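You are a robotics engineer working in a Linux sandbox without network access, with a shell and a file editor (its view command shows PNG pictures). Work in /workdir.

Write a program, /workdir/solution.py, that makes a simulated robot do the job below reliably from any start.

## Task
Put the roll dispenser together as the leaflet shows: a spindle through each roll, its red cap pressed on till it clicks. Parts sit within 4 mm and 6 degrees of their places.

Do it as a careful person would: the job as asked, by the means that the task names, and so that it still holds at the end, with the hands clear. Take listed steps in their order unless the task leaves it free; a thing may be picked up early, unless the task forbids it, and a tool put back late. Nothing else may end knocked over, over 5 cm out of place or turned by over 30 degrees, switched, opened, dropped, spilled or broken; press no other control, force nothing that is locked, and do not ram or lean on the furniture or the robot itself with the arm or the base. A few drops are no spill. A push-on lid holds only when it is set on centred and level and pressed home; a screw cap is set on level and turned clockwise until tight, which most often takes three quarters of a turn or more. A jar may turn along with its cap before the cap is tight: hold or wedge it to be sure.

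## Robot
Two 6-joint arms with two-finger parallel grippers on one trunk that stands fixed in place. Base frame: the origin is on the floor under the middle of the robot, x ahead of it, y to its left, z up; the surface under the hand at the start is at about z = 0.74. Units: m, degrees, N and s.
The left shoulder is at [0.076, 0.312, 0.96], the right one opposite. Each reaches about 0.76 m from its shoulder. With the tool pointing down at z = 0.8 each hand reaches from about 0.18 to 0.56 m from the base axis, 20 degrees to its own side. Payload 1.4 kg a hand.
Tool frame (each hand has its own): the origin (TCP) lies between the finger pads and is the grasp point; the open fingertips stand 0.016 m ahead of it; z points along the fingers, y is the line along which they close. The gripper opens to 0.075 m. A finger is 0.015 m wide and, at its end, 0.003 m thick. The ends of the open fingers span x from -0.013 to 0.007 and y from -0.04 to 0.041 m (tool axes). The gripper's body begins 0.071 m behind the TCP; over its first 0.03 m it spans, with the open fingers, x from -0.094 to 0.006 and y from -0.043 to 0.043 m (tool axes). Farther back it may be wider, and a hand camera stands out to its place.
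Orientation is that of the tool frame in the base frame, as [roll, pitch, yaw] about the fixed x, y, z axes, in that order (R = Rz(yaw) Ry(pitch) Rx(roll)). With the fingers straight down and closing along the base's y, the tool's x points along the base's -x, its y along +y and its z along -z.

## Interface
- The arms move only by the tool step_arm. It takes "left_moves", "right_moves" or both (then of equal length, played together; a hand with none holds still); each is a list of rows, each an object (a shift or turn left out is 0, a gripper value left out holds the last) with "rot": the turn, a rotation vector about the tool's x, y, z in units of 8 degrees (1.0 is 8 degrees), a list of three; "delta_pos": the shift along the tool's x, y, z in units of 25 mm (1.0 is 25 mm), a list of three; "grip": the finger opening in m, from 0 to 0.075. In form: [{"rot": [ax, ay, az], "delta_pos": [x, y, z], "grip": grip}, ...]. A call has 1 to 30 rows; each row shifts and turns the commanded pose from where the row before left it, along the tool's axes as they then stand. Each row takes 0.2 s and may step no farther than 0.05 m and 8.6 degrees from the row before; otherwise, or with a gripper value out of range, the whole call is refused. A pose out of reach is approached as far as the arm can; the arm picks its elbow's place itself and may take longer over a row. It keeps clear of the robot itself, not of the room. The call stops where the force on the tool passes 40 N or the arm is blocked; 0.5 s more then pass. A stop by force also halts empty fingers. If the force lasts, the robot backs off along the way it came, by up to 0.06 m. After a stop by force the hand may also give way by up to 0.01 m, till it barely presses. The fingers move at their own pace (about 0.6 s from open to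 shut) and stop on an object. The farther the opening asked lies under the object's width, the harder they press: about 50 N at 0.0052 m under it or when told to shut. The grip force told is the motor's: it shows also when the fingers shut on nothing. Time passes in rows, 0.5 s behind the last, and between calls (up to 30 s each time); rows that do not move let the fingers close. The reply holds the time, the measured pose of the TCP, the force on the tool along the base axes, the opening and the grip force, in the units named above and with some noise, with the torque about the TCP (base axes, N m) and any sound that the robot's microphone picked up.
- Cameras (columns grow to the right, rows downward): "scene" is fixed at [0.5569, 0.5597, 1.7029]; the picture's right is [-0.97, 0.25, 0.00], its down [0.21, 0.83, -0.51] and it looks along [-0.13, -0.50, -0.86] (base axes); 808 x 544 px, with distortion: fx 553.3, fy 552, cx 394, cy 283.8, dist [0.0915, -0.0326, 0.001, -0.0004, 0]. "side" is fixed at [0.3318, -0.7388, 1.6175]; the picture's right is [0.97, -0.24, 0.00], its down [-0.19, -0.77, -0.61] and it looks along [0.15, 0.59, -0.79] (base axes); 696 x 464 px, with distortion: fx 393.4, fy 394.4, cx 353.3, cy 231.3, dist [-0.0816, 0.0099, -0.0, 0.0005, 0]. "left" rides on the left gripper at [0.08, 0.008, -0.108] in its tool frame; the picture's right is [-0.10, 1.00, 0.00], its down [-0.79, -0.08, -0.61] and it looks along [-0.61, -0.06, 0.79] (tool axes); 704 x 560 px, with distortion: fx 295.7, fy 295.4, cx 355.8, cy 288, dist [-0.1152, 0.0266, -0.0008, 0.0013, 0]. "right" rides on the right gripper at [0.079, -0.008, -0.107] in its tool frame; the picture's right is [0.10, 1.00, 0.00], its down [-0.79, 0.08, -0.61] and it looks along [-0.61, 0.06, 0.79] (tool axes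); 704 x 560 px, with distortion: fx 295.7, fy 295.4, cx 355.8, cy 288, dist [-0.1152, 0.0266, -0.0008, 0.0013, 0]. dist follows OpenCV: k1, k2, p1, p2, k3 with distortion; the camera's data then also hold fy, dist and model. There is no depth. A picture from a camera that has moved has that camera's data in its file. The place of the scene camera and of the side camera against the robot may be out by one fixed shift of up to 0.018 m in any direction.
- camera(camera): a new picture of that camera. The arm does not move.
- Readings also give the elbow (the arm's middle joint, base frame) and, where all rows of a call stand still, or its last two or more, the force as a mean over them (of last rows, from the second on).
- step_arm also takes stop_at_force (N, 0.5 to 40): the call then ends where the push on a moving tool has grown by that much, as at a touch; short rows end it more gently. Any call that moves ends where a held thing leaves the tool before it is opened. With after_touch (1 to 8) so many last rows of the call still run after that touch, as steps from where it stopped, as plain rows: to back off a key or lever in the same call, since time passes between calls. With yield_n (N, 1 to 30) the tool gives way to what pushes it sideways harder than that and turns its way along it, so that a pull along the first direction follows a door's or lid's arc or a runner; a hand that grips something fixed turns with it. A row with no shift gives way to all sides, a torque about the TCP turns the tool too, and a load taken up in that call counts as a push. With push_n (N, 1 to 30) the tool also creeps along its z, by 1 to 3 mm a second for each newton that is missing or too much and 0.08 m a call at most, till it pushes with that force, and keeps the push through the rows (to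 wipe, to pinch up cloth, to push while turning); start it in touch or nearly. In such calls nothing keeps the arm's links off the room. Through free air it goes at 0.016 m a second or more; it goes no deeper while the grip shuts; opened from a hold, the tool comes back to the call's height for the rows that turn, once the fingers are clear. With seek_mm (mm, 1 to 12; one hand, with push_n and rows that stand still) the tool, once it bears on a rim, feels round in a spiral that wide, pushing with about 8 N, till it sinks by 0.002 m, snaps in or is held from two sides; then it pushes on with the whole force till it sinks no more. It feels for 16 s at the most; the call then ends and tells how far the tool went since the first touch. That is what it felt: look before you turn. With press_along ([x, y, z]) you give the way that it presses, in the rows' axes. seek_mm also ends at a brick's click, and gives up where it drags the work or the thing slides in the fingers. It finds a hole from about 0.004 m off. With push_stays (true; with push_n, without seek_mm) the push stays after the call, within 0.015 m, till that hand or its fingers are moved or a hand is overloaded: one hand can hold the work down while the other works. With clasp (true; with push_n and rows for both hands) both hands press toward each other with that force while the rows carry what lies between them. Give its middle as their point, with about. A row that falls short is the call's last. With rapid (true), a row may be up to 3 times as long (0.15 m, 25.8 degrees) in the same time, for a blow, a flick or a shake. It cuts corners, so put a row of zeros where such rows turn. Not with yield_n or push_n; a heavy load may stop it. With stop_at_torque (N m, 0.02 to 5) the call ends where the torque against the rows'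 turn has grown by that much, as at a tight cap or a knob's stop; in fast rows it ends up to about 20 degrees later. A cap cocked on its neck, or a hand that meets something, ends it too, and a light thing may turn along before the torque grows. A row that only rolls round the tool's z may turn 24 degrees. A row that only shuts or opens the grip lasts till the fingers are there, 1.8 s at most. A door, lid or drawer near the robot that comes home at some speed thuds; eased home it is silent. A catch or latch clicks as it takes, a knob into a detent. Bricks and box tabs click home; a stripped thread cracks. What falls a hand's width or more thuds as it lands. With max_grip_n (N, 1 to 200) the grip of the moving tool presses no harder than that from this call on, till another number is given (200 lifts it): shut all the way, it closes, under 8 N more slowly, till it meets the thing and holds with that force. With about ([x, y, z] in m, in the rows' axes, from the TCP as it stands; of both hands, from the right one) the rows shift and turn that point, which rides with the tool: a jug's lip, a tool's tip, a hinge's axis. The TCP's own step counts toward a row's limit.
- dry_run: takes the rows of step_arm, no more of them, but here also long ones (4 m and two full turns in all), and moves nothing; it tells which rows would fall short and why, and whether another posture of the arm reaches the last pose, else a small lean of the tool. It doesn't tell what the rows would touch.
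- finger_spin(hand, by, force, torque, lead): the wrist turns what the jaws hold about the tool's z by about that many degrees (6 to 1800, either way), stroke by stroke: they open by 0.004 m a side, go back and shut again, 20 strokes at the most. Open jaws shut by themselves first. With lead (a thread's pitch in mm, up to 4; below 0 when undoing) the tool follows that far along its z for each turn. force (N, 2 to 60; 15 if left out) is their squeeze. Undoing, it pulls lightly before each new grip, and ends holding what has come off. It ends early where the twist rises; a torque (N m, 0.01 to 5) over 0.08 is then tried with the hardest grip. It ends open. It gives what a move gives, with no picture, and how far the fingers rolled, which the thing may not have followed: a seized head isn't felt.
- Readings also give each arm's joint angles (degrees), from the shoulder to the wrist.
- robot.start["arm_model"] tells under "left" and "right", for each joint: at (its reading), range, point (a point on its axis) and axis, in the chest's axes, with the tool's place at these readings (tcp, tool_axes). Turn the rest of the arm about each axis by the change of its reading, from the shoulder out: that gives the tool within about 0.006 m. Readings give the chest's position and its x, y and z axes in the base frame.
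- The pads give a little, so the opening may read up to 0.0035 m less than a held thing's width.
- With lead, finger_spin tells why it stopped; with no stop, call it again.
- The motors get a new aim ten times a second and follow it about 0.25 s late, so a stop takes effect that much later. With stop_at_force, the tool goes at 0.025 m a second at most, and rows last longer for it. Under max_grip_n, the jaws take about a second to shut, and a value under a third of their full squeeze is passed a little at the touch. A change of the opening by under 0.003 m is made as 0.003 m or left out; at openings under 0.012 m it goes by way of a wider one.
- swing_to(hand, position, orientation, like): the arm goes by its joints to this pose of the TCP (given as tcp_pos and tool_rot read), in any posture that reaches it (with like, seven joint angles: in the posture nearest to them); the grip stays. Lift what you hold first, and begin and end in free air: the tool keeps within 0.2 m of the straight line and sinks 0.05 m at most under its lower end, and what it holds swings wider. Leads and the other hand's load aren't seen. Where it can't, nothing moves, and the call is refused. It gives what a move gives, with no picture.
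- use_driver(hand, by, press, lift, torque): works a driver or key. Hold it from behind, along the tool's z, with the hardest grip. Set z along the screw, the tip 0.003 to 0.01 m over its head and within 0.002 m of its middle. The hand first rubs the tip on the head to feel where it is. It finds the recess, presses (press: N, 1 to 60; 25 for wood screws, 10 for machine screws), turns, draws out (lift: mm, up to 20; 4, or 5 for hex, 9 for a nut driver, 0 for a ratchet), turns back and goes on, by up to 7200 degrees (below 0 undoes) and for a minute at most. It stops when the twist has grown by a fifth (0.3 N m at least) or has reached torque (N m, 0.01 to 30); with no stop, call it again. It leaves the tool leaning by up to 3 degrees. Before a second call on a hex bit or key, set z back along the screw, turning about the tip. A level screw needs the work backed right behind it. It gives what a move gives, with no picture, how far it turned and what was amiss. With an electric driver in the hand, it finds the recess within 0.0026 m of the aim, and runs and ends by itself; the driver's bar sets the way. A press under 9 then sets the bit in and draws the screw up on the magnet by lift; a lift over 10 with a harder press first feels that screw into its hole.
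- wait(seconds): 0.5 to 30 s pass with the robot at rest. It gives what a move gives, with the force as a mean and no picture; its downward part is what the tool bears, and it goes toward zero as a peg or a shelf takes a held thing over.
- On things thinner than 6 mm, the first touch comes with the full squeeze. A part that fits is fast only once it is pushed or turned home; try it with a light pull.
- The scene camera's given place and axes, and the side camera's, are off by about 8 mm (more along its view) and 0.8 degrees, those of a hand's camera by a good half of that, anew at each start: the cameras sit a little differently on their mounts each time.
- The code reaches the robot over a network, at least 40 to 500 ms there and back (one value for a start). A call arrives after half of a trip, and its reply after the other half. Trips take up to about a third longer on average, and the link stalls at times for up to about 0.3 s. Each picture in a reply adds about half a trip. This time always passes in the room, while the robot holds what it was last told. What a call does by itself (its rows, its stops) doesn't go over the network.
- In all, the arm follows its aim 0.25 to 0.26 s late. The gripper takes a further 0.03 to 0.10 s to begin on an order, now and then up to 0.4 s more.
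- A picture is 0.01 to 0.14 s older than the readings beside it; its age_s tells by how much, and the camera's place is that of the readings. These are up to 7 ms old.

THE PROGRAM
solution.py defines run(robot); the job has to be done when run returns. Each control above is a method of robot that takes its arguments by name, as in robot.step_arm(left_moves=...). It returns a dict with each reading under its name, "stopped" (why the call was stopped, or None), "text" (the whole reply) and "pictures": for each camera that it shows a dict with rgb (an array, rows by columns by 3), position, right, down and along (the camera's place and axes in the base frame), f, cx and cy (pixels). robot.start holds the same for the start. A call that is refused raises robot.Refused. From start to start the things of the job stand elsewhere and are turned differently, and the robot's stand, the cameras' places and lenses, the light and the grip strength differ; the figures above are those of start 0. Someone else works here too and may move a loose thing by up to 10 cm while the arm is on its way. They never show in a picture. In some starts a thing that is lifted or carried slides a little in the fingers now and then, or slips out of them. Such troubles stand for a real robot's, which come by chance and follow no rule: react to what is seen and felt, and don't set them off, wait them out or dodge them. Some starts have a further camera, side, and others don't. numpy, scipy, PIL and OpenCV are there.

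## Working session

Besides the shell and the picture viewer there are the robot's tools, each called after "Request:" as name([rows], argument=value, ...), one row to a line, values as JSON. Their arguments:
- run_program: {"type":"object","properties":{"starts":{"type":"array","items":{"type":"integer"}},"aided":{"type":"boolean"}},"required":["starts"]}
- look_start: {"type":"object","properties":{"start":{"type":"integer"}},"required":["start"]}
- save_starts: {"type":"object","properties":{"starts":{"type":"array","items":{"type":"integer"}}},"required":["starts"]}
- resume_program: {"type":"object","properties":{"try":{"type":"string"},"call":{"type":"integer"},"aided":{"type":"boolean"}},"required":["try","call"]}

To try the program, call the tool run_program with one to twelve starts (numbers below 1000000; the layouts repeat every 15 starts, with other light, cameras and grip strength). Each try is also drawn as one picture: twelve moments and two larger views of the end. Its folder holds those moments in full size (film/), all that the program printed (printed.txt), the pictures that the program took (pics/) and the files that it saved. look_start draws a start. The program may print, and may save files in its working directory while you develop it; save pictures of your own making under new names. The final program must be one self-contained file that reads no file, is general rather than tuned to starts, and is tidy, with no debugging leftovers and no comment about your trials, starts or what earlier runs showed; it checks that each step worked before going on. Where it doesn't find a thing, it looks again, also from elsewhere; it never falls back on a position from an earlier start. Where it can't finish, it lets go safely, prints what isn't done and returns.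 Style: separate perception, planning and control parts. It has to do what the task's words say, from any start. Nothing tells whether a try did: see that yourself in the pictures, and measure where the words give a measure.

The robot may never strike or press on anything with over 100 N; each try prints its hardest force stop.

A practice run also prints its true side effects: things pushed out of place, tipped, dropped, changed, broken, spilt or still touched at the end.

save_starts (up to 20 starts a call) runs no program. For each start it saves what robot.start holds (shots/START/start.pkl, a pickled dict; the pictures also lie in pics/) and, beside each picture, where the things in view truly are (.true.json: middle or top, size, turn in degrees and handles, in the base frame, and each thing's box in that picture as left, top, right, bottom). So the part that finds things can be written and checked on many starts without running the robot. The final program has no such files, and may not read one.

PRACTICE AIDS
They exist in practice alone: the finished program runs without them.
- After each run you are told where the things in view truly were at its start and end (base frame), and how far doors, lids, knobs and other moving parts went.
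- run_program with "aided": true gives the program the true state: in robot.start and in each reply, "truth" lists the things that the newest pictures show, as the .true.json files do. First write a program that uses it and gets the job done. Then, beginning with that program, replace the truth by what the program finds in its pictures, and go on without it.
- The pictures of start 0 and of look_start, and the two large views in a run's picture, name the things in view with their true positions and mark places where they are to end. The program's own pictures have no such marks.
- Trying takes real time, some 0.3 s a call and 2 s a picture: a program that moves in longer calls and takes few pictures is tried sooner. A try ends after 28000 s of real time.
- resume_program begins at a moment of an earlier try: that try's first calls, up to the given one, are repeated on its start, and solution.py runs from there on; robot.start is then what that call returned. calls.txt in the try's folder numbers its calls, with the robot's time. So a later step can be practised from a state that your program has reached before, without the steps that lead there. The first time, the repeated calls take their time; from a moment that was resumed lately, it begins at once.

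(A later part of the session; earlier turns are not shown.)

```bash
cd /workdir && cat src/i_arms.py src/j_hands.py
```

```text
# ======================================================================================
# Control
# ======================================================================================
class Trouble(Exception):
    """A step didn't work; the message says what was seen or felt."""


Push = namedtuple('Push', 'force point')
NO_PUSH = Push(np.zeros(3), np.zeros(3))
TOOL_POINTS = ((0, 0, 0), (0.05, 0, 0), (0, 0.05, 0))


class Arms:
    """Moves the tools to where they truly are to be, and keeps the belief's readings fresh.

    The joints are springs: to bear a load, each motor's aim has to lead its joint by some angle.
    """
    ROW_TIME, ROW_TURN, ROW_SHIFT = 0.2, 8 * DEG, 0.025

    def __init__(self, robot, belief):
        self.robot, self.belief = robot, belief
        self.push, self.clicks = dict.fromkeys(HANDS, NO_PUSH), 0
        self.take(robot.start)
        self.aim = dict(belief.read_joints)

    def take(self, reply):
        self.reply = reply
        self.clicks += any(word in str(reply.get('heard')) for word in ('snap', 'click'))
        for hand in HANDS:
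            self.belief.set_reading(hand, self.reading(hand))
            self.belief.opening[hand] = reply[f'{hand}_width']

    def reading(self, hand):
        R = Rotation.from_euler('xyz', self.reply[f'{hand}_tool_rot'], degrees=True).as_matrix()
        return pose(self.reply[f'{hand}_tcp_pos'], R)

    def push_lead(self, hand, q):
        """The lead that makes the tool exert its push."""
        T, points, axes = chain(q)
        return np.cross(axes, apply(T, self.push[hand].point) - points) @ self.push[hand].force / JOINT_STIFFNESS

    def spare_lead(self, hand):
        """The lead beyond that, which friction and unknown loads take up."""
        q = self.belief.read_joints[hand]
        return self.aim[hand] - q - self.push_lead(hand, q)

    def aims(self, hand, joints, speed, ease=False):
        """The motors' aims, row by row, that go through these true joint angles; with ease they shed the spare lead."""
        way = np.vstack([self.belief.joints(hand), *joints]) - self.belief.local[f'joints {hand}']
        way = np.vstack([way[0], *(joint_line(a, b, 2 * DEG) for a, b in zip(way, way[1:]))])
        way += [self.push_lead(hand, q) for q in way] + np.outer(np.linspace(1, 1 - ease, len(way)), self.spare_lead(hand))
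        way[1:] = np.clip(way[1:], JOINT_LOW + (0, 0, ELBOW_KINK, 0, 0, 0), JOINT_HIGH)
        poses = [chain(q)[0] for q in way]
        twists = np.array([twist_between(a, b) for a, b in zip(poses, poses[1:])])
        shares = np.maximum(norm(twists[:, :3], axis=1) / (speed * self.ROW_TIME),
                            norm(twists[:, 3:], axis=1) / (self.ROW_TURN * min(1, speed / 0.15)))
        clock = np.r_[0, np.cumsum(shares + 1e-9)]
        ticks = np.linspace(0, clock[-1], int(clock[-1]) + 2)[1:]
        return list(np.transpose([np.interp(ticks, clock, q) for q in way.T]))

    def rows(self, hand, aims):
        poses = [chain(q)[0] for q in [self.aim[hand], *aims]]
        steps = [inverse(a) @ b for a, b in zip(poses, poses[1:])]
        return [{'rot': list(turn_vector(step[:3, :3]) / self.ROW_TURN),
                 'delta_pos': list(step[:3, 3] / self.ROW_SHIFT)} for step in steps]

    def play(self, aims, grips=None, **options):
        """Moves one hand or both through their aims; returns why they were stopped, if they were."""
        count = max(map(len, aims.values()))
        aims = {hand: own + own[-1:] * (count - len(own)) for hand, own in aims.items()}
        for first in range(0, count, 30):
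            moves = {f'{hand}_moves': self.rows(hand, own[first:first + 30]) for hand, own in aims.items()}
            for hand, opening in (grips or {}).items():
                moves[f'{hand}_moves'][0]['grip'] = opening
            try:
                self.take(self.robot.step_arm(**moves, **options))
            except self.robot.Refused as refusal:
                raise Trouble(f'a move was refused: {refusal}') from None
            stopped = self.reply['stopped']
            if stopped:
                self.take(self.robot.wait(seconds=1))
            for hand, own in aims.items():
                self.aim[hand] = self.belief.read_joints[hand] if stopped else own[:first + 30][-1]
                self.push[hand] = NO_PUSH if stopped else self.push[hand]
            self.check_loads()
            if stopped:
                return stopped
        return None

    def check_loads(self):
        for hand in HANDS:
            load = self.belief.load(hand)
            if load and self.belief.opening[hand] < 0.6 * HOLDS[load].width:
                self.belief.forget(load)
                raise Trouble(f'the {load} is no longer in the {hand} hand')

    def joints_for(self, hand, tools):
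        joints, room = self.belief.joints_for(hand, tools)
        if np.min(room) < min(self.belief.joints_for(hand, self.belief.pose(hand))[1], 0) - 1.5 * DEG:
            raise Trouble(f'the {hand} hand cannot reach there')
        return joints

    def way_to(self, hand, tool, opening=None):
        return plan_way(self.belief, hand, self.joints_for(hand, tool), max(self.belief.opening[hand], opening or 0))

    def travel(self, hand, way, opening=None, speed=0.22):
        """Goes through the air along a planned way."""
        empty = not self.belief.load(hand)
        stopped = self.play({hand: self.aims(hand, way, speed, empty)}, None if opening is None else {hand: opening})
        if stopped:
            raise Trouble(f'the {hand} hand was stopped on its way: {stopped}')
        if empty and np.abs(self.spare_lead(hand)).max() > 1.2 * DEG:
            self.aim[hand] = self.belief.read_joints[hand]

    def line(self, hand, *tools, speed=0.08, ease=False):
        """Goes along straight lines through the poses."""
        corners = [self.belief.pose(hand), *tools]
        poses = [T for a, b in zip(corners, corners[1:]) for T in line_of_poses(a, b, 0.01)]
        stopped = self.play({hand: self.aims(hand, self.joints_for(hand, poses), speed, ease)})
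        if stopped:
            raise Trouble(f'the {hand} hand was stopped: {stopped}')

    def miss(self, hand, tool, points=TOOL_POINTS):
        """How far the worst of these points of the tool's frame is from where the pose would have it."""
        return norm(apply(self.belief.pose(hand), points) - apply(tool, points), axis=1).max()

    def settle(self, hand, tool, tolerance=1.5 * MM, points=TOOL_POINTS[:1]):
        """Works off what the soft joints fall short by."""
        for _ in range(3):
            if self.miss(hand, tool, points) > tolerance:
                self.line(hand, tool)

    def exert(self, pushes):
        """Changes the hands' pushes (forces in the base frame, at points of the tools) without moving them."""
        aims = {}
        for hand, push in pushes.items():
            spare, q = self.spare_lead(hand), self.belief.read_joints[hand]
            self.push[hand] = push
            aims[hand] = list(joint_line(self.aim[hand], q + spare + self.push_lead(hand, q), 2 * DEG))
        return self.play(aims)

    def grip(self, hand, opening, force=200):
        self.play({hand: [self.aim[hand]]}, {hand: opening}, max_grip_n=force)
        return self.belief.opening[hand]
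# ======================================================================================
# Control: looking, taking and laying down
# ======================================================================================
PARKING = {hand: pose((0.27, 0.42 * SIDE[hand], 0.97), TOOL_DOWN) for hand in HANDS}
SURVEY = [(hand, pose((x, y * SIDE[hand], z), tool_turn(azimuth * SIDE[hand] * DEG, lean * DEG, spin * SIDE[hand] * DEG)))
          for hand in ('right', 'left')
          for x, y, z, azimuth, lean, spin in ((0.36, 0.36, 0.95, 0, 10, 0), (0.40, 0.12, 0.93, -25, 20, 50))]


class Handler:
    """The skills that all steps of the job share."""

    def __init__(self, robot):
        self.robot, self.belief = robot, Belief()
        self.eyes, self.arms = Eyes(self.belief), Arms(robot, self.belief)
        self.fixed_cameras = [name for name in FIXED_CAMERAS if name in robot.start['pictures']]

    # ---- moving ----
    def go(self, hand, tool, opening=None, beside_other=False):
        """Brings a hand to a pose; the other one makes way unless they are to work together."""
        belief, arms, other = self.belief, self.arms, OTHER[hand]
        if arms.miss(hand, tool) < 0.015 and (opening is None or abs(opening - belief.opening[hand]) < 3 * MM):
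            return arms.settle(hand, tool, points=TOOL_POINTS)
        if not beside_other and norm(belief.pose(other)[:2, 3] - tool[:2, 3]) < 0.33:
            self.park(other)
        way = arms.way_to(hand, tool, opening)
        if way is None and not beside_other:
            self.park(other)
            way = arms.way_to(hand, tool, opening)
        if way is None:
            raise Trouble(f'the {hand} hand has no clear way')
        return arms.travel(hand, way, opening)

    def park(self, hand):
        if self.arms.miss(hand, PARKING[hand]) > 0.03 and not self.belief.load(hand):
            way = self.arms.way_to(hand, PARKING[hand])
            self.arms.travel(hand, way or [self.arms.joints_for(hand, PARKING[hand])], speed=0.22 if way else 0.08)

    def back_off(self, hand, distance=HOVER):
        """Draws the fingers back as far as the joints allow, or else upward."""
        tool = self.belief.pose(hand)
        ways = [[backed(tool, along), shifted(backed(tool, along), EZ * up)]
                for along, up in ((distance, 0), (0.03, distance - 0.03), (0.0, distance), (0.03, 0))]
        rooms = [min(self.belief.joints_for(hand, way)[1].min(), 0) for way in ways]
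        self.arms.line(hand, *ways[np.argmax(rooms)], ease=True)

    # ---- looking ----
    def look(self, camera, wanted=()):
        picture = self.robot.camera(camera=camera)['pictures'][camera]
        return self.eyes.see(camera, picture, self.arms.reading(camera) if camera in HANDS else None, wanted)

    def look_from_afar(self):
        for hand in HANDS:
            self.park(hand)
        return set().union(*map(self.look, self.fixed_cameras))

    def free_hands(self):
        return [hand for hand in HANDS if not self.belief.load(hand)]

    def look_at(self, targets, rays, wanted=(), distances=(0.2, 0.26, 0.32)):
        """Looks at some points with a free hand's camera, along one of the rays."""
        view = plan_view(self.belief, self.free_hands(), np.array(targets), rays, distances)
        if view is None:
            return set()
        self.go(*view, OPEN)
        return self.look(view[0], wanted)

    def look_over(self, point, wanted=(), reach=0.1):
        """Looks down on the surroundings of a point."""
        targets = point + np.vstack([np.zeros(3), lattice((-reach, reach), (-reach, reach), [0])])
        return self.look_at(targets, downward(np.arange(8) * np.pi / 4, (15, 35)), wanted, (0.26, 0.32))

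    def survey(self, wanted=None):
        """Looks over the table with each free hand, which also shows how its joints' readings are off."""
        for hand, tool in SURVEY:
            if hand in self.free_hands() and not (wanted and self.belief.knows(wanted)):
                if self.belief.joints_for(hand, tool)[1] > 0 and Space(self.belief, hand).hand_gaps(tool, OPEN) > 0.02:
                    self.go(hand, tool, OPEN)
                    self.look(hand)

    def find(self, name):
        """Looks for a thing that isn't where it was believed to be, from one place after another.

        A part on the frame counts as there till a picture shows its place empty.
        """
        belief = self.belief
        for camera in self.fixed_cameras:
            if name in self.look(camera, [name]):
                return
        place = belief.pose(name)[:3, 3] if belief.knows(name) else belief.lost_at.get(name)
        if place is not None and name in self.look_over(np.r_[place[:2], TABLE], [name]):
            return
        if belief.parent.get(name) == 'frame':
            return
        belief.forget(name)
        self.look_from_afar()
        self.survey(name)
        if not belief.knows(name):
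            raise Trouble(f'the {name} is nowhere to be seen')

    def need(self, *names):
        for name in names:
            if not self.belief.knows(name):
                self.find(name)

    # ---- taking ----
    def approach(self, name, plan):
        """Hovers over a thing till the plan, given the last one, agrees with what the hand's camera shows."""
        belief, choice, looked, checked = self.belief, None, None, False
        for _ in range(6):
            self.need(name, 'frame')
            choice = plan(choice)
            if choice is None:
                return None
            tool = pick_station(belief, name).places[choice.picks[0], 0] @ choice.grasp
            if looked == choice.hand and self.arms.miss(choice.hand, backed(tool, HOVER)) < 0.012:
                return choice.hand, tool
            self.go(choice.hand, backed(tool, HOVER), pick_station(belief, name).opening)
            looked = choice.hand
            if name not in self.look(choice.hand, [name]) and not checked:
                self.find(name)
                checked = True
        raise Trouble(f'the {name} does not stay where it is seen')

    def take(self, name, hands, grasps, targets):
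        """Grips a thing in a way that suits the stations that it goes to; returns the hand, or None if none does."""
        belief, arms = self.belief, self.arms

        def plan(last):
            stations = [pick_station(belief, name), *targets()]
            return last and keep_grasp(belief, last.hand, last.grasp, stations) or choose_grasp(belief, hands, grasps, stations)
        ready = self.approach(name, plan)
        if ready is None:
            return None
        hand, tool = ready
        self.close_in(hand, tool, name)
        return hand

    def close_in(self, hand, tool, name):
        """Goes down onto a thing and shuts the fingers on it."""
        arms, hold, opening = self.arms, HOLDS[name], self.belief.opening[hand]
        arms.line(hand, backed(tool, 0.03), tool, speed=0.07)
        if arms.miss(hand, tool) < 7 * MM:
            arms.settle(hand, tool)
            if -4 * MM < arms.grip(hand, 0.0, hold.force) - hold.width < 3 * MM:
                return
        arms.grip(hand, opening)
        self.back_off(hand)
        raise Trouble(f'the {hand} hand did not get hold of the {name}')

    def lift(self, hand, name, height=0.06):
        self.belief.grasped(name, hand)
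        tool = self.belief.pose(hand)
        if self.belief.joints_for(hand, shifted(tool, EZ * height))[1] > 0:
            self.arms.line(hand, shifted(tool, EZ * 0.02), shifted(tool, EZ * height), speed=0.07)
        else:
            self.arms.line(hand, shifted(backed(tool, 0.01), EZ * 0.01), backed(tool, height), speed=0.07)

    def fetch(self, name, targets):
        """Takes a thing up for fitting; one that lies awkwardly is first laid down elsewhere."""
        for _ in range(3):
            hand = self.take(name, *FITTING[name], targets)
            if hand:
                self.lift(hand, name)
                return hand
            self.shift(name, [self.belief.pose('frame')], targets())
        raise Trouble(f'no grasp fits the {name}')

    def shift(self, name, sites, targets=()):
        """Moves a thing to a free spot that is clear of the frame's work at the sites."""
        spots = spot_station(self.belief, name, sites, targets)
        hand = self.take(name, HANDS, SHIFTING[name], lambda: [spots])
        if hand:
            self.lift(hand, name)
            self.lay_down(hand, spot_station(self.belief, name, sites, targets))
        else:
            self.hook(name)

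    def hook(self, name):
        """Draws a thing that no grasp reaches nearer with the shut fingers."""
        for step in range(3):
            plan = plan_hook(self.belief, name)
            if plan is None:
                raise Trouble(f'the {name} is out of reach')
            hand, first, last = plan
            if step and self.arms.miss(hand, backed(first, HOVER)) < 0.012:
                break
            self.go(hand, backed(first, HOVER), OPEN)
            self.look(hand, [name])
        self.go(hand, backed(first, HOVER), OPEN)
        self.arms.grip(hand, 0.0)
        self.arms.line(hand, backed(first, 0.03), first, speed=0.05)
        self.arms.settle(hand, first)
        self.arms.line(hand, last, speed=0.04)
        self.arms.line(hand, shifted(last, (first - last)[:3, 3] * 0.1))
        self.back_off(hand)
        self.belief.forget(name)
        self.find(name)

    # ---- laying down ----
    def route(self, hand, station):
        """The station's row of poses that suits the way in which the hand holds its load."""
        name = self.belief.load(hand)
        choice = keep_grasp(self.belief, hand, upright_grasp(self.belief.local[name]), [station])
        if choice is None:
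            raise Trouble(f'the {name} cannot be brought there as it is held')
        return station.places[choice.picks[0]]

    def tool_for(self, hand, place):
        """The tool's pose that brings its load to a place."""
        return place @ upright_grasp(self.belief.local[self.belief.load(hand)])

    def lay_down(self, hand, spots):
        belief, name = self.belief, self.belief.load(hand)
        spot, above = self.route(hand, spots)
        self.go(hand, self.tool_for(hand, above))
        self.look(hand)
        self.arms.line(hand, self.tool_for(hand, shifted(spot, EZ * 0.012)))
        self.arms.line(hand, self.tool_for(hand, shifted(spot, EZ * -0.002)), speed=0.04)
        belief.laid_down(name)
        self.let_go(hand, HOLDS[name].opening)
        self.look(hand, [name])

    def let_go(self, hand, opening):
        self.arms.grip(hand, opening)
        self.back_off(hand)
```

```bash
cd /workdir && cat src/k_job.py src/l_run.py src/x_dev.py
```

```text
# ======================================================================================
# The job
# ======================================================================================
FRAME_SHARE = 7.5
PRESSES = (4, 8, 12, 16, 21, 26, 31, 36)
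SPINDLE_ENDS = ((-SPINDLE_HALF, 0, 0), (KNOB_FACE, 0, 0))
BAR_HOLES = ((-0.09, 0, 0), (0.09, 0, 0))
Step = namedtuple('Step', 'title work')


class Job(Handler):
    """Does the leaflet's steps in their order, always the first one that isn't done."""

    def __init__(self, robot):
        super().__init__(robot)
        self.site, self.centred = None, dict.fromkeys(ROLLS, 0)

    def open_steps(self):
        belief, steps = self.belief, []
        if not self.frame_is_placed():
            steps.append(Step('setting up the frame', self.place_frame))
        for cradle, name in enumerate(ROLLS):
            if not belief.seated([name], cradle):
                steps.append(Step(f'laying in the {name}', functools.partial(self.seat_roll, cradle)))
            elif abs(belief.local[name][0, 3]) > 2.5 * MM and self.centred[name] < 3:
                steps.append(Step(f'centring the {name}', functools.partial(self.centre_roll, cradle)))
        for names, work in ((SPINDLES, self.fit_spindle), (CAPS, self.fit_cap)):
            steps += [Step(f'fitting {name}', work) for name in names[3 - len(self.open_cradles(names)):]]
        if belief.parent.get('bar') != 'frame':
            steps.append(Step('fitting the guide bar', self.fit_bar))
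        return steps

    def open_cradles(self, names):
        return [cradle for cradle in range(3) if not self.belief.seated(names, cradle)]

    def unfitted(self, names):
        """Those of the things that aren't in the frame yet; it looks for one if it knows of none."""
        names = [name for name in names if self.belief.parent.get(name) != 'frame']
        if not any(map(self.belief.knows, names)):
            self.find(names[0])
        return [name for name in names if self.belief.knows(name)]

    def run(self):
        failures, checked = {}, False
        self.attempt(self.begin)
        for _ in range(60):
            steps = self.open_steps()
            step = steps[0] if steps else Step('the last look', self.inspect)
            if checked and not steps or failures.get(step.title, 0) > 5:
                break
            worked = self.attempt(step.work)
            failures[step.title] = failures.get(step.title, 0) + (not worked)
            checked = worked and not steps
        self.clear_hands()
        left = [step.title for step in self.open_steps()]
        print('Not done: ' + ', '.join(left) if left else 'The dispenser is put together.')

    def attempt(self, work):
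        """Returns whether the work went through; if not, the hands are free and clear again."""
        try:
            if work != self.begin:
                self.need('frame')
            work()
            return True
        except Trouble as trouble:
            self.recover(trouble)
            return False

    def begin(self):
        for camera in (*self.fixed_cameras, *HANDS):
            picture = self.robot.start['pictures'][camera]
            self.eyes.see(camera, picture, self.arms.reading(camera) if camera in HANDS else None)
        self.look_from_afar()
        self.survey()
        self.look_from_afar()
        self.need('frame', 'rest', *ROLLS, 'bar', *CAPS)

    def inspect(self):
        self.look_over(self.belief.pose('frame')[:3, 3])
        self.look_from_afar()

    def recover(self, trouble):
        print(f'Trying again: {trouble}')
        self.clear_hands()
        for camera in self.fixed_cameras:
            self.look(camera)

    def clear_hands(self):
        """Lays down what the hands hold and takes them out of the way, as far as that works."""
        for action, hand in itertools.product((self.empty_hand, self.park), HANDS):
            try:
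                action(hand)
            except Trouble as trouble:
                print(f'While clearing the hands: {trouble}')

    def empty_hand(self, hand):
        belief, name = self.belief, self.belief.load(hand)
        self.arms.exert({hand: NO_PUSH})
        if name and name != 'frame' and belief.knows('frame'):
            try:
                return self.lay_down(hand, spot_station(belief, name, [belief.pose('frame')]))
            except Trouble:
                name = belief.load(hand)
        if name:
            self.set_down_here(hand, name)
        if name or belief.pose(hand)[2, 3] < TABLE + 0.075:
            self.let_go(hand, float(np.clip(belief.opening[hand] + 0.012, 0.042, OPEN)))
        return None

    def set_down_here(self, hand, name):
        """Lowers the load till it touches what is under it."""
        belief, start = self.belief, self.belief.pose(hand)
        drop = belief.pose(name)[2, 3] - stance(name)[2, 3]
        belief.forget(name)
        for depth in np.arange(0.01, drop + 0.01, 0.01):
            self.arms.line(hand, shifted(start, EZ * -min(depth, drop)), speed=0.05)
            if self.arms.miss(hand, shifted(start, EZ * -min(depth, drop))) > 5 * MM:
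                break

    def in_frame(self, name):
        return self.belief.relative(name, 'frame')[0]

    def fix_to_frame(self, name, place):
        self.belief.put(name, 'frame', place, spread((2.5, 1, 1), 0.6))

    def line_up(self, hand, place, camera, points=((0, 0, 0),), **options):
        """Brings the load to a place on the frame, till the camera shows it there."""
        belief, checked = self.belief, False
        for _ in range(4):
            self.go(hand, self.tool_at(hand, place), **options)
            if not self.look(camera, ['frame']) & {'frame', *belief.children('frame')} and not checked:
                self.find('frame')
                checked = True
            self.need('frame')
            if self.load_miss(hand, place, points) < 0.008:
                return self.settle_load(hand, place, 1.5 * MM, points)
        raise Trouble(f'the {belief.load(hand)} does not line up with the frame')

    def tool_at(self, hand, place):
        return self.tool_for(hand, self.belief.pose('frame') @ place)

    def load_miss(self, hand, place, points=((0, 0, 0),)):
        """How far the worst of these points of the load is from where the place on the frame would have it."""
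        return norm(apply(self.in_frame(self.belief.load(hand)), points) - apply(place, points), axis=1).max()

    def settle_load(self, hand, place, tolerance, points=((0, 0, 0),)):
        held = apply(self.belief.local[self.belief.load(hand)], points)
        self.arms.settle(hand, self.tool_at(hand, place), tolerance, held)

    def feel_for(self, hand, across, is_in):
        """Rubs a load that bears on a rim round in ever wider circles, till it is in."""
        for radius in (2.5 * MM, 4.5 * MM):
            if not is_in():
                tool, angles = self.belief.pose(hand), np.arange(13) * np.pi / 6
                circle = np.c_[np.cos(angles), np.sin(angles)] @ self.belief.pose('frame')[:3, across].T * radius
                self.arms.line(hand, *(shifted(tool, shift) for shift in circle), tool, speed=0.025)

    def route_on_frame(self, hand, station):
        return inverse(self.belief.pose('frame')) @ self.route(hand, station)

    # ---- the frame ----
    def frame_is_placed(self):
        if self.site is None or not self.belief.knows('frame'):
            return False
        twist = twist_between(self.site, self.belief.pose('frame'))
        return bool(self.belief.children('frame')) or norm(twist[:2]) < 0.03 and abs(twist[5]) < 8 * DEG

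    def place_frame(self):
        """Brings the frame nearer to its site, or shifts a thing that is in its way."""
        belief = self.belief
        if self.site is None:
            self.site = belief.pose('frame') if belief.children('frame') else choose_site(belief)
            return
        slide = plan_slide(belief, self.site)
        if slide.in_the_way:
            self.shift(slide.in_the_way[0], slide.way)
            return
        hand = self.take('frame', *FITTING['frame'], lambda: [slide_station(plan_slide(belief, self.site))])
        slide = plan_slide(belief, self.site)
        grasp = hand and belief.relative(hand, 'frame')[0]
        choice = hand and not slide.in_the_way and keep_grasp(belief, hand, grasp, [slide_station(slide)])
        if not choice:
            self.site = None
            raise Trouble('the frame cannot be slid to its site')
        self.slide_frame(hand, slide_station(slide).places[choice.picks[0], ::-1])

    def slide_frame(self, hand, way):
        """The hand bears most of the weight, while the far edge stays on the table."""
        belief, arms = self.belief, self.arms
        belief.grasped('frame', hand)
        local = belief.local['frame']
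        tools = way @ inverse(local)
        arms.exert({hand: Push(EZ * FRAME_SHARE, local[:3, 3] * (0, 0.55, 0))})
        arms.line(hand, *shifted(tools, EZ * 0.003), speed=0.06)
        arms.settle(hand, shifted(tools[-1], EZ * 0.003), 4 * MM, TOOL_POINTS)
        arms.exert({hand: NO_PUSH})
        arms.line(hand, flat_pose(0, 0, tools[-1, 2, 3] - belief.pose(hand)[2, 3], 0) @ belief.pose(hand), ease=True)
        belief.laid_down('frame')
        self.let_go(hand, HOLDS['frame'].opening)
        self.confirm(hand, 'frame')

    # ---- the rolls ----
    def seat_roll(self, cradle):
        belief, arms, name = self.belief, self.arms, ROLLS[cradle]

        def station():
            return seat_station(belief, name, on_axis(cradle, up=0.002))
        hand = self.fetch(name, lambda: [station()])
        seat, above = self.route_on_frame(hand, station())
        self.line_up(hand, above, hand, ((-0.1, 0, 0), (0.1, 0, 0)))
        for height, speed in ((0.022, 0.06), (0.008, 0.05), (-0.002, 0.04)):
            arms.line(hand, self.tool_at(hand, shifted(seat, EZ * height)), speed=speed)
            if self.load_miss(hand, shifted(seat, EZ * height), ((-0.1, 0, 0), (0.1, 0, 0))) > 9 * MM:
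                arms.line(hand, self.tool_at(hand, above))
                raise Trouble(f'the {name} does not go down into its cradle')
        self.leave_roll(hand, cradle)

    def leave_roll(self, hand, cradle):
        name = ROLLS[cradle]
        self.fix_to_frame(name, on_axis(cradle, self.in_frame(name)[0, 3]))
        self.let_go(hand, 0.053)
        self.confirm(hand, name)

    def confirm(self, hand, name):
        """Makes sure by a look that a part stayed where it was left."""
        if name not in self.look(hand, [name]):
            self.find(name)

    def centre_roll(self, cradle):
        belief, name = self.belief, ROLLS[cradle]
        self.centred[name] += 1
        hand = self.take(name, *FITTING[name], lambda: [])
        if hand:
            way = belief.pose('frame')[:3, 0] * -belief.local[name][0, 3]
            belief.grasped(name, hand)
            tool = shifted(belief.pose(hand), way + EZ * 0.5 * MM)
            self.arms.line(hand, tool, speed=0.02)
            self.arms.settle(hand, tool, 1 * MM)
            self.leave_roll(hand, cradle)

    # ---- the spindles ----
    def choose_part(self, names, station):
        """The part and the cradle that go together most easily; where none do, it makes room."""
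        belief = self.belief
        for _ in range(4):
            parts = self.unfitted(names)
            pairs = list(itertools.product(parts, self.open_cradles(names)))
            choices = [choose_grasp(belief, *FITTING[name], [pick_station(belief, name), station(belief, name, cradle)])
                       for name, cradle in pairs]
            if any(choices):
                return min(zip(choices, pairs), key=lambda entry: entry[0].cost if entry[0] else np.inf)[1]
            frame = belief.pose('frame')
            blocking = [name for name in loose_things(belief) + belief.children('rest') if in_lanes(belief, frame, name)]
            targets = [station(belief, parts[0], cradle) for cradle in self.open_cradles(names)]
            targets = [target for target in targets if choose_grasp(belief, *FITTING[parts[0]], [target])]
            if targets:
                self.shift(parts[0], [frame], targets[:1])
            elif blocking:
                self.shift(blocking[0], [frame])
        raise Trouble(f'the {names[0].split()[0]}s cannot be brought to the frame')

    def fit_spindle(self):
        belief = self.belief
        name, cradle = self.choose_part(SPINDLES, lane_station)
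        self.fetch(name, lambda: [lane_station(belief, name, cradle)])
        lane = self.route_on_frame('right', lane_station(belief, name, cradle))
        self.watch_lane(lane)
        self.line_up('right', shifted(lane[-1], EZ * 0.005), 'left', SPINDLE_ENDS, beside_other=True)
        try:
            self.push_in(lane)
        except Trouble:
            if belief.load('right'):
                self.draw_out(lane)
            raise
        self.fix_to_frame(name, on_axis(cradle, self.in_frame(name)[0, 3]))
        belief.loosen(ROLLS[cradle], spread((3, 0, 0), 0))
        self.let_go('right', 0.042)
        self.confirm('right', name)

    def watch_lane(self, lane):
        """The left hand's camera looks along the rolls from the caps' side."""
        frame = self.belief.pose('frame')
        targets = apply(frame, [(x, y, AXIS_HEIGHT) for x in (0.113, 0.36, 0.0) for y in (CRADLES[1], CRADLES[0], CRADLES[2])])
        rays = downward(heading(frame) + np.array([-25, -12, 0, 12, 25]) * DEG, (48, 55, 62))
        postures = self.belief.joints_for('right', [self.belief.pose('right'), self.tool_at('right', lane[0])])[0]
        view = plan_view(self.belief, ['left'], targets, rays, (0.26, 0.3), postures)
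        if view is None:
            raise Trouble('the left hand finds no place to watch from')
        self.go(*view, OPEN, beside_other=True)

    def slide(self, *places, speed):
        """Moves the spindle along; returns whether it got to the last place."""
        self.arms.line('right', *(self.tool_at('right', place) for place in places), speed=speed)
        ends = apply(self.in_frame(self.belief.load('right')), SPINDLE_ENDS) - apply(places[-1], SPINDLE_ENDS)
        return ends[1, 0] < 4.5 * MM and norm(ends[0, 1:]) < 9 * MM

    def pass_wall(self, before, beyond):
        """Brings the tip through a wall's slot; where it bumps, it backs off, looks and aims a little aside."""
        for aside, up in ((0, 0), (0, 3), (3.5, 1.5), (-3.5, 1.5), (0, -3), (0, 6)):
            self.look('left')
            start, end = (with_tip_moved(place, np.array([0, aside, up]) * MM) for place in (before, beyond))
            self.settle_load('right', start, 1.5 * MM, SPINDLE_ENDS)
            if self.slide(end, speed=0.025):
                return
            self.arms.line('right', self.tool_at('right', before), speed=0.04, ease=True)
        raise Trouble('the spindle does not go through the wall')

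    def push_in(self, lane):
        home, far_slot, before_far_slot, *inside, near_slot, start, _ = lane
        self.slide(start, speed=0.05)
        self.pass_wall(start, near_slot)
        if not self.slide(*inside[::-1], before_far_slot, speed=0.07):
            raise Trouble('the spindle sticks in the roll')
        self.pass_wall(before_far_slot, far_slot)
        if not self.slide(shifted(home, EX * -0.001), speed=0.025):
            raise Trouble('the spindle does not go home')

    def draw_out(self, lane):
        x = self.in_frame(self.belief.load('right'))[0, 3]
        self.slide(*(place for place in lane[:-1] if place[0, 3] > x), lane[-1], speed=0.06)

    # ---- the caps ----
    def fit_cap(self):
        belief = self.belief
        for name in self.unfitted(CAPS):
            self.tell_mouth(name)
        name, cradle = self.choose_part(CAPS, cap_station)
        spindle = belief.seated(SPINDLES, cradle)
        self.fetch(name, lambda: [cap_station(belief, name, cradle)])
        self.hold_knob(spindle)
        clicked = self.press_cap(name, cradle, spindle)
        self.let_go('right', 0.042)
        if not clicked:
            raise Trouble('the cap does not click on')
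        self.confirm('left', name)

    def tell_mouth(self, name):
        """Looks at a cap's end till it is plain which end is open."""
        belief = self.belief
        for tilts in ((50, 60), (35, 45), (55, 65)):
            if belief.knows(name) and belief.mouth_votes[name] < 0.6:
                cap = belief.pose(name)
                azimuths = heading(cap) + np.array([-20, 0, 20, 160, 180, 200]) * DEG
                self.look_at([cap[:3, 3]], downward(azimuths, tilts), [name])

    def hold_knob(self, spindle):
        """The right hand holds the spindle against the push."""
        belief = self.belief

        def plan(last):
            stations = [pick_station(belief, spindle)]
            return choose_grasp(belief, ['right'], KNOB_GRASPS, stations) or choose_grasp(belief, ['right'], KNOB_GRASPS, stations, True)
        ready = self.approach(spindle, plan)
        if ready is None:
            raise Trouble('the right hand cannot reach the knob')
        self.close_in(*ready, spindle)
        belief.loosen(spindle, spread((1, 0.7, 0.7), 0.3))

    def press_cap(self, name, cradle, spindle):
        """Returns whether the cap clicked on; the left hand has then let go of it."""
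        belief, arms = self.belief, self.arms
        home, start, above = self.route_on_frame('left', cap_station(belief, name, cradle))
        self.go('left', self.tool_at('left', above), beside_other=True)
        for aside, up in ((0, 0), (0, 0), (0, 3), (0, -3), (3, 0), (-3, 0)):
            arms.line('left', self.tool_at('left', start), speed=0.05, ease=True)
            self.look('left')
            x = self.in_frame(spindle)[0, 3]
            tip = on_axis(cradle, x - SPINDLE_HALF)[:3, 3] + np.array([0, aside, up]) * MM
            near, on = (pose(tip + EX * way, home[:3, :3]) for way in (-CAP_HALF - 0.006, -0.001))
            arms.line('left', self.tool_at('left', near), speed=0.03)
            self.settle_load('left', near, 0.8 * MM)
            if self.push_on(name, on):
                self.fix_to_frame(name, on_axis(cradle, x + CAP_HOME - SPINDLE_HOME))
                self.let_go('left', 0.042)
                return True
        arms.line('left', self.tool_at('left', start), self.tool_at('left', above), speed=0.05, ease=True)
        return False

    def push_on(self, name, place):
        """Slides the cap onto the tip and presses ever harder; returns whether it clicked."""
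        belief, arms = self.belief, self.arms
        clicks, knob, axis = arms.clicks, belief.pose('right')[:3, 3], belief.pose('frame')[:3, 0]

        def shortfall():
            return place[0, 3] - self.in_frame(name)[0, 3] + (belief.pose('right')[:3, 3] - knob) @ axis
        arms.line('left', self.tool_at('left', place), speed=0.02)
        self.feel_for('left', [1, 2], lambda: shortfall() < 4.5 * MM)
        for force in PRESSES if shortfall() < 6.5 * MM else ():
            pushes = {'left': Push(axis * force, belief.local[name][:3, 3]), 'right': Push(-axis * force, np.zeros(3))}
            if arms.clicks > clicks or arms.exert(pushes):
                break
        arms.exert(dict.fromkeys(HANDS, NO_PUSH))
        return arms.clicks > clicks

    # ---- the guide bar ----
    def fit_bar(self):
        belief, arms = self.belief, self.arms
        hand = self.fetch('bar', lambda: [seat_station(belief, 'bar', BAR_SEAT)])
        seat, above = self.route_on_frame(hand, seat_station(belief, 'bar', BAR_SEAT))
        self.line_up(hand, above, hand, BAR_HOLES)

        def height():
            return apply(self.in_frame('bar'), BAR_HOLES)[:, 2].max() - seat[2, 3]
        for x, y in ((0, 0), (0, 0), (3, 0), (-3, 0), (0, 3), (0, -3)):
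            near, over, on = (shifted(seat, np.array([x, y, z]) * MM) for z in (26, 21, 5))
            arms.line(hand, self.tool_at(hand, near), speed=0.05, ease=True)
            self.look(hand)
            arms.line(hand, self.tool_at(hand, over), speed=0.03)
            self.settle_load(hand, over, 0.8 * MM, BAR_HOLES)
            arms.line(hand, self.tool_at(hand, on), speed=0.025)
            self.feel_for(hand, [0, 1], lambda: height() < 10.5 * MM)
            if height() < 10.5 * MM:
                arms.line(hand, shifted(belief.pose(hand), EZ * -(height() + 0.002)), speed=0.025)
                self.look(hand)
                if height() < 7 * MM:
                    self.fix_to_frame('bar', BAR_SEAT)
                    self.let_go(hand, 0.026)
                    return self.confirm(hand, 'bar')
        arms.line(hand, self.tool_at(hand, above), ease=True)
        raise Trouble('the guide bar does not go onto its pegs')
def run(robot):
    Job(robot).run()
import pickle, time, os, traceback
np.set_printoptions(precision=1, suppress=True, linewidth=200)
TW = np.array([MM]*3+[DEG]*3)
KIND={'dispenser frame':['frame'],'spindle rest':['rest'],'food bag refill':['green roll'],'cling film refill':['white roll'],'baking paper refill':['brown roll'],'guide bar':['bar'],'spindle':list(SPINDLES),'end cap':list(CAPS)}
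TRACE = open('trace.txt', 'w')
def say(*a):
    print(*a, file=TRACE, flush=True)
class Recorder:
    def __init__(self, robot):
        self.robot, self.start, self.Refused, self.calls = robot, robot.start, robot.Refused, 0
        self.file = open('log.pkl', 'wb'); pickle.dump(('start', {}, robot.start), self.file); self.truth = robot.start.get('truth')
    def __getattr__(self, name):
        def call(**kw):
            r = getattr(self.robot, name)(**kw); self.calls += 1
            pickle.dump((name, kw, r), self.file); self.file.flush()
            if name == 'camera': self.truth = r.get('truth')
            return r
        return call
def short(n): return n.replace('spindle ', 's').replace(' roll', '').replace('ap ', '')
def compare(B, TR, names=THINGS):
    out = []
    for n in names:
        if not B.knows(n): out.append(short(n)+':-'); continue
        T = B.pose(n); c = [t for t in TR or [] if n in KIND.get(t['name'], []) and 'centre' in t]
        if not c: out.append('%s:(%d,%d,%d/%d)' % (short(n), *(T[:3, 3]/MM).round(), round(heading(T)/DEG))); continue
        t = min(c, key=lambda t: norm(t['centre'][:2]-T[:2, 3])); yaw = t['yaw']-(90 if n in SPINDLES+CAPS else 0)
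        d = (apply(T, (0, 0, .029 if n == 'frame' else .012 if n == 'rest' else 0))-t['centre'])/MM
        out.append('%s:%d,%d,%d/%d' % (short(n), *d.round(), round(wrap(heading(T)/DEG-yaw, 180 if n in ROLLS+('bar', 'rest') else 360))))
    return ' '.join(out)
def stack():
    return [f.name for f in traceback.extract_stack() if f.filename.endswith('solution.py') or f.filename == '<string>']
class DevArms(Arms):
    def play(self, aims, grips=None, **options):
        try:
            return super().play(aims, grips, **options)
        finally:
            r, B = self.reply, self.belief
            for h in aims:
                load = B.load(h); rel = ''
                if load and load != 'frame' and B.knows('frame'):
                    T = B.relative(load, 'frame')[0]
                    if norm(T[:3, 3]) < 0.32:
                        rel = 'on frame %s %s' % (apply(T, (-.133, 0, 0) if load in SPINDLES else (-.09, 0, 0) if load not in CAPS else (0, 0, 0))/MM, apply(T, (.111, 0, 0))/MM if load in SPINDLES else apply(T, (.09, 0, 0))/MM if load not in CAPS else T[:3, 0]/DEG)
                say('  %d t%.0f %s %s n%d at%s F%s w%.1f lead%s push%.0f' % (self.robot.calls, r['time'], '>'.join([f.name for f in traceback.extract_stack()][-4:-1]), h[0].upper(), len(aims[h]), (B.pose(h)[:3, 3]/MM).round().astype(int), np.round(r[h+'_wrist_force']).astype(int), r[h+'_width']/MM, np.round(self.spare_lead(h)/DEG).astype(int), norm(self.push[h].force)), rel, r['stopped'] or '', r.get('heard') or '')
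class DevJob(Job):
    def __init__(self, robot):
        super().__init__(Recorder(robot))
        self.arms = DevArms(self.robot, self.belief)
        self.steps_run = 0
    def state(self):
        return ({k: v for k, v in self.belief.__dict__.items() if k != 'shapes'}, {k: v for k, v in self.eyes.__dict__.items() if k != 'belief'},
                {'aim': self.arms.aim, 'push': {h: tuple(p) for h, p in self.arms.push.items()}}, {k: v for k, v in self.__dict__.items() if k not in ('robot', 'belief', 'eyes', 'arms') and not callable(v)})
    def load(self, path):
        b, e, a, j = pickle.load(open(path, 'rb')); self.belief.__dict__.update(b); self.eyes.__dict__.update(e); self.arms.aim = a['aim']; self.__dict__.update(j)
        self.begin = lambda: None
    def look(self, camera, wanted=()):
        picture = self.robot.camera(camera=camera)['pictures'][camera]
        pickle.dump(self.state()+(wanted,), open('pre%d.pkl' % self.robot.calls, 'wb'))
        before, t = set(self.belief.known()), time.process_time()
        seen = self.eyes.see(camera, picture, self.arms.reading(camera) if camera in HANDS else None, wanted)
        B = self.belief; lost = [n for n in before if not B.knows(n)]
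        say('%d LOOK %s by %s %.1fs' % (self.robot.calls, camera, traceback.extract_stack()[-2].name, time.process_time()-t), compare(B, self.robot.truth, [n for n in THINGS if n in seen and n != 'leaflet']),
            *(['MISSED', n] for n in wanted if n not in seen), *(['LOST', n] for n in lost))
        return seen
    def recover(self, trouble):
        say('TROUBLE', trouble, [f.name for f in traceback.extract_tb(trouble.__traceback__)]); print('  call', self.robot.calls)
        super().recover(trouble)
def traced(name):
    def method(self, *a, **k):
        pickle.dump(self.state(), open('step%d.pkl' % self.robot.calls, 'wb'))
        say('==== %s%s after call %d t%.0f' % (name, a, self.robot.calls, self.arms.reply['time']))
        return getattr(Job, name)(self, *a, **k)
    return method
for _name in ('place_frame', 'seat_roll', 'centre_roll', 'fit_spindle', 'fit_cap', 'fit_bar', 'inspect'):
    setattr(DevJob, _name, traced(_name))
RESUME, MOST_TROUBLES = None, 6
class Enough(Exception): pass
def run(robot):
    job = DevJob(robot)
    if RESUME: job.load(RESUME)
    recover, count = job.recover, [0]
    def limited(trouble):
        count[0] += 1
        if count[0] > MOST_TROUBLES: say('TROUBLE', trouble); raise Enough(str(trouble))
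        recover(trouble)
    job.recover = limited
    try: job.run()
    except Exception: traceback.print_exc(limit=-5); say(traceback.format_exc())
    say('END', job.robot.calls, compare(job.belief, job.robot.truth))
    for n in job.belief.children('frame'): say('   ', n, job.belief.local[n][:3, 3]/MM)
```

```bash
cd /workdir && ls runs | tail -5; ls runs/011* | head -20; cat t16.py t18.py; cat rl.py; sed -n 24,34p src/h_work.py
```

```text
011_start18
011_start19
011_start20
011_start23
011_start25
runs/011_start15:
calls.txt
film
film.png
log.pkl
pics
pre10.pkl
pre105.pkl
pre107.pkl
pre114.pkl
pre117.pkl
pre121.pkl
pre125.pkl
pre13.pkl
pre131.pkl
pre137.pkl
pre145.pkl
pre146.pkl
pre147.pkl
pre15.pkl
# extracts spindle look sequences into seq.pkl
from dev import *
import re
out=[]
for d in sorted(glob.glob('runs/01*')):
    lines=open(d+'/trace.txt').read().split('\n'); seqs=[]; cur=None
    for l in lines:
        if l.startswith('===='): cur=[] if 'fit_spindle' in l else None; seqs.append(cur)
        m=re.match(r'(\d+) LOOK left by (line_up|pass_wall)',l)
        if m and cur is not None: cur.append(int(m[1]))
    seqs=[s for s in seqs if s]
    f=open(d+'/log.pkl','rb'); k=-1
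    for s in seqs:
        L=[]
        while k<s[-1]:
            e=pickle.load(f); k+=1
            if k>=s[0]: L.append((k,e))
        out.append((d,s,L))
pickle.dump(out,open('seq.pkl','wb')); print(len(out))
from dev import *
S=pickle.load(open('seq.pkl','rb')); ims=[]; which=int(sys.argv[1]); sel=sys.argv[2:]
for n,(d,s,L) in enumerate(S):
    if sel and str(n) not in sel: continue
    B,E=load_state(f'{d}/pre{s[0]}.pkl'); name=B.load('right')
    for k,(call,kw,r) in L:
        if call!='camera':
            for h in HANDS: B.set_reading(h,read_pose(r,h)); B.opening[h]=r[h+'_width']
            continue
        p=r['pictures'][kw['camera']]; seen=E.see(kw['camera'],p)
        if k==s[which]:
            v=View(p,E.table_tone['left']); T=B.relative(name,'camera left')[0]; u=v.project(apply(T,[(-.105,0,0)]))[0]; W,z=36,5
            im=drawn(B,E,'left',p,z=z,things=[name,'frame']); x,y=(u*z).astype(int); c=im[max(y-W*z,0):y+W*z,x-W*z:x+W*z].copy(); cv2.putText(c,'%d %d%s'%(n,k,'' if name in seen else '?'),(5,20),0,.7,(255,255,0),2); ims.append(cv2.resize(c,(2*W*z,)*2))
            if os.environ.get('T'):
                P=v.project(apply(T,[(-.08,0,0),(-.07,0,0)])); nn=unit((P[1]-P[0])[::-1]*(1,-1)); px=P[0]+np.arange(-9,10)[:,None]*nn
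                rgb=cv2.GaussianBlur(p['rgb'].astype(np.float32),(0,0),1.0)[v.index(px)]; r_,g,b=np.log(rgb+4).T
                print(n); print(((np.c_[r_-b,r_+b-2*g,(r_+g+b)/3]-v.table_tone).T*100).round().astype(int))
            break
mont(ims,'v/a.png',4,1.0)
# replay a look: rl.py run call [who] ; draws before/after
from dev import *
run,call=sys.argv[1],int(sys.argv[2]); who=sys.argv[3].split(',') if len(sys.argv)>3 else True
d=glob.glob(f'runs/{run}*')[0]
def entry(d,call):
    f=open(d+'/log.pkl','rb')
    for k in range(call+1): e=pickle.load(f)
    return e
name,kw,r=entry(d,call); cam=kw['camera']; p=r['pictures'][cam]
B,E=load_state(f'{d}/pre{call}.pkl'); wanted=pickle.load(open(f'{d}/pre{call}.pkl','rb'))[-1]
chatty(E,who)
t=time.time(); seen=E.see(cam,p,None,wanted); print(seen,'%.1f'%(time.time()-t))
for n in B.children('frame'): print(n,B.local[n][:3,3]/MM)
cv2.imwrite('v/a.png',drawn(B,E,cam,p,z=float(os.environ.get('Z',1.6))))

KNOB_GRASPS = end_grasps(1, [(125.5, 25, 0, 0), (130, 33, 1, 0.3), (124.5, 16, 0, 0.2), (128, 40, 1, 0.6),
                             (124, 6, 0, 0.5), (124.5, -5, 0, 0.9), (126.5, 33, 0, 1)])
CAP_GRASPS = end_grasps(-1, [(2, 33, 1, 0), (6, 33, 0, 0.3), (1.5, 22, 1, 0.3), (4, 40, 0, 0.6),
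                             (1.5, 10, 1, 0.7), (1.5, -2, 1, 1.2), (2.5, 42, 1, 1.3)])
# The hands and grasps that fit a part, and the wider choice of grasps that serves to shift it.
FITTING = {'frame': (HANDS, wall_grasps()), 'bar': (HANDS, grasps_of((-25, 0, 25), range(-27, 28, 9), 0.012)),
           **dict.fromkeys(ROLLS, (HANDS, grasps_of(range(-30, 31, 15), range(-36, 37, 9), 0.008))),
           **dict.fromkeys(SPINDLES, (['right'], KNOB_GRASPS)), **dict.fromkeys(CAPS, (['left'], CAP_GRASPS))}
SHIFTING = {'bar': grasps_of(range(-80, 81, 20), range(-45, 46, 9), 0.009, 40),
            **dict.fromkeys(ROLLS, grasps_of(range(-80, 81, 20), range(-45, 46, 9), 0.008)),
```

```bash
cd /workdir && f=$(ls -d runs/011*16* | head -1); echo $f; awk '/==== fit_spindle/{c++} c==1' $f/trace.txt | cut -c1-210 | head -50
```

```text
runs/011_start16
==== fit_spindle() after call 78 t146
  79 t152 approach>go>travel R n16 at[ 490 -152  822] F[-5 -1  0] w44.0 lead[0 0 0 0 0 0] push0   
80 LOOK right by approach 1.3s frame:-1,-1,0/0 rest:-1,-1,1/0 green:-1,-1,0/0 white:0,-1,0/0 bar:-1,-2,0/0 s1:0,-1,2/0 s2:-1,-1,1/0 s3:0,-1,1/0
  81 t156 take>close_in>line R n5 at[ 469 -126  767] F[0 0 1] w44.0 lead[0 1 0 0 0 0] push0   
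  82 t157 close_in>settle>line R n1 at[ 470 -123  764] F[-4  0  1] w44.0 lead[ 0  1 -1  0  0  0] push0   
  83 t158 close_in>settle>line R n1 at[ 472 -122  765] F[-3 -1  0] w44.0 lead[ 0  0 -1  1  0  0] push0   
  84 t159 take>close_in>grip R n1 at[ 472 -122  765] F[-3 -1  0] w26.8 lead[ 0  0  1 -1  0  0] push0   
  85 t160 fetch>lift>line R n5 at[ 471 -123  821] F[ 0 -1 -2] w26.8 lead[0 0 0 0 0 0] push0   
  86 t164 watch_lane>go>travel L n15 at[354 348 854] F[ 0 -1  1] w74.7 lead[0 1 0 1 0 0] push0   
  87 t167 line_up>go>travel R n8 at[338 -78 834] F[-2  0 -1] w26.8 lead[ 0  0  0 -1  0  0] push0 on frame [127.   13.1  73.7] [370.6  13.9  87.9]  
88 LOOK left by line_up 1.7s frame:-1,-1,0/0 rest:-1,-2,1/0 green:-1,-1,0/0 white:0,-2,0/0 brown:-1,-2,0/0 bar:-1,-2,0/0 s1:-1,-1,2/0 s2:-1,-1,1/0 s3:2,-1,1/-49
  89 t170 go>settle>line R n1 at[340 -78 831] F[ 3  1 -1] w26.8 lead[ 0  0  0 -1  1  0] push0 on frame [125.7  15.9  69.8] [369.2  15.9  84.7]  
  90 t171 go>settle>line R n1 at[342 -77 833] F[-1  0 -1] w26.8 lead[ 0  0  0 -1  0  0] push0 on frame [124.   17.   76.5] [367.8  17.1  87.5]  
  91 t172 go>settle>line R n1 at[340 -77 833] F[ 0  0 -1] w26.8 lead[ 0  0  0 -1  0  0] push0 on frame [124.8  13.8  74. ] [368.5  14.6  86.7]  
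92 LOOK left by line_up 1.5s frame:-1,-1,0/0 rest:-1,-2,1/0 green:-1,-2,0/0 white:0,-2,0/0 brown:-1,-2,0/0 bar:-1,-2,0/0 s1:-1,-1,1/0 s2:-1,-1,1/0 s3:-1,1,0/-33
  93 t174 settle_load>settle>line R n1 at[340 -77 832] F[ 2  1 -1] w26.8 lead[ 0  0  0 -1  0  0] push0 on frame [125.4  16.4  72.3] [369.   15.2  86.2]  
  94 t176 push_in>slide>line R n4 at[341 -78 799] F[0 0 1] w26.8 lead[ 0  0  0 -1  0  0] push0 on frame [125.7  17.8  41.2] [369.4  16.6  53.3]  
95 LOOK left by pass_wall 1.5s frame:-1,-1,0/0 rest:-1,-2,1/0 green:-1,-2,0/0 white:0,-2,0/0 brown:-1,-3,0/0 bar:-1,-2,0/0 s1:-2,-1,1/0 s2:-1,0,1/0 s3:1,-2,1/-29
  96 t179 settle_load>settle>line R n1 at[340 -76 797] F[-2 -1  0] w26.8 lead[ 0  0  0 -1  0  0] push0 on frame [124.7  15.5  38.7] [368.4  15.7  51.7]  
  97 t181 pass_wall>slide>line R n8 at[351 -42 797] F[-2 -1  0] w26.8 lead[0 0 0 0 0 0] push0 on frame [88.5 14.  40.3] [332.3  15.7  51.7]  
  98 t184 push_in>slide>line R n13 at[407 128 786] F[-2 -4 -1] w26.8 lead[ 0  0 -1  0  0  0] push0 on frame [-91.   17.4  38.4] [153.   16.9  41.4]  
99 LOOK left by pass_wall 1.2s frame:-1,-1,0/0 rest:-1,-2,1/0 green:-1,-2,0/0 white:0,-2,0/0 brown:-1,-3,0/0 bar:-1,-2,0/0 s1:-2,-1,1/0 s2:-1,0,1/0
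  100 t187 settle_load>settle>line R n1 at[407 130 786] F[-2 -3  0] w26.8 lead[0 0 0 0 0 0] push0 on frame [-92.8  16.7  38.3] [151.2  16.7  41.2]  
  101 t189 pass_wall>slide>line R n5 at[410 145 781] F[ -5 -10   6] w26.8 lead[ 0  1  0 -3  0 -1] push0 on frame [-107.4   14.4   27.3] [136.4  14.7  35.8]  
  102 t190 push_in>pass_wall>line R n4 at[405 127 784] F[ 4  3 -2] w26.8 lead[0 0 0 0 1 0] push0 on frame [-89.6  19.   32.6] [154.3  16.2  38.4]  
103 LOOK left by pass_wall 1.3s frame:-1,-1,0/0 rest:-1,-2,1/0 green:-1,-2,0/0 white:0,-2,0/0 brown:-1,-3,0/0 bar:-1,-2,0/0 s1:-2,-1,1/0 s2:-1,0,1/0
  104 t193 settle_load>settle>line R n1 at[406 128 785] F[ 0  0 -2] w26.8 lead[ 0  0  0 -1  1  0] push0 on frame [-90.2  17.5  37.2] [153.8  16.6  40.4]  
  105 t194 settle_load>settle>line R n1 at[406 128 785] F[ 0  1 -2] w26.8 lead[ 0  0  0 -1  1  0] push0 on frame [-90.4  16.8  39.6] [153.6  16.7  40.7]  
  106 t195 settle_load>settle>line R n1 at[406 128 786] F[-1 -1 -2] w26.8 lead[ 0  0  0 -2  1  0] push0 on frame [-90.9  15.8  40.1] [153.1  16.   41.2]  
  107 t197 pass_wall>slide>line R n6 at[413 154 784] F[-4 -3  0] w26.8 lead[ 0  0  0 -1  1  0] push0 on frame [-117.8   13.7   46.7] [126.1  15.3  40.2]  
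  108 t198 push_in>slide>line R n3 at[417 167 783] F[-4 -6  1] w26.8 lead[ 0  1 -1  0  0  0] push0 on frame [-131.    13.5   43. ] [113.   15.3  38.6]  
  109 t200 fit_spindle>let_go>grip R n1 at[418 167 783] F[-2 -3  0] w41.8 lead[ 0  1 -1  0  0  0] push0   
  110 t201 let_go>back_off>line R n5 at[408 130 834] F[2 3 0] w41.8 lead[0 0 0 1 0 0] push0   
111 LOOK right by confirm 1.3s frame:0,-1,0/0 green:0,-2,0/0 white:0,-2,0/0 brown:1,2,0/0 s3:0,0,0/0 c1:1,0,0/0
==== centre_roll(1,) after call 111 t201
  112 t207 go>park>travel R n16 at[ 273 -420  969] F[ 1 -2  1] w41.8 lead[0 0 0 0 0 0] push0   
  114 t216 approach>go>travel L n36 at[462 301 852] F[-4  1  0] w52.7 lead[0 0 0 0 0 0] push0   
115 LOOK left by approach 1.4s frame:0,-1,0/0 rest:(343,-32,741/-58) green:0,-2,0/0 white:0,-2,0/0 brown:0,-2,0/0 s3:-1,-1,0/0
  116 t220 take>close_in>line L n5 at[462 300 784] F[0 0 1] w52.7 lead[0 0 0 0 0 0] push0   
  117 t222 take>close_in>grip L n1 at[462 300 784] F[0 1 2] w43.7 lead[0 0 0 0 0 0] push0   
  118 t223 method>centre_roll>line L n2 at[462 298 784] F[2 2 3] w43.7 lead[0 0 0 0 0 0] push0 on frame [-91.8  18.   35.9] [88.2 16.6 35.6]  
  119 t224 centre_roll>settle>line L n1 at[461 295 784] F[2 2 2] w43.7 lead[0 0 0 0 0 0] push0 on frame [-89.5  18.1  36.2] [90.5 16.6 35.6]  
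  120 t225 leave_roll>let_go>grip L n1 at[459 296 783] F[ 3 -1  0] w52.7 lead[0 0 0 0 0 0] push0   
  121 t227 let_go>back_off>line L n5 at[460 296 847] F[ 2  0 -1] w52.7 lead[0 0 0 0 0 0] push0   
122 LOOK left by confirm 1.3s frame:0,-1,0/0 rest:-1,-1,1/0 green:0,-2,0/0 white:0,-2,0/0 brown:0,-2,0/0 bar:-1,-2,0/0
```

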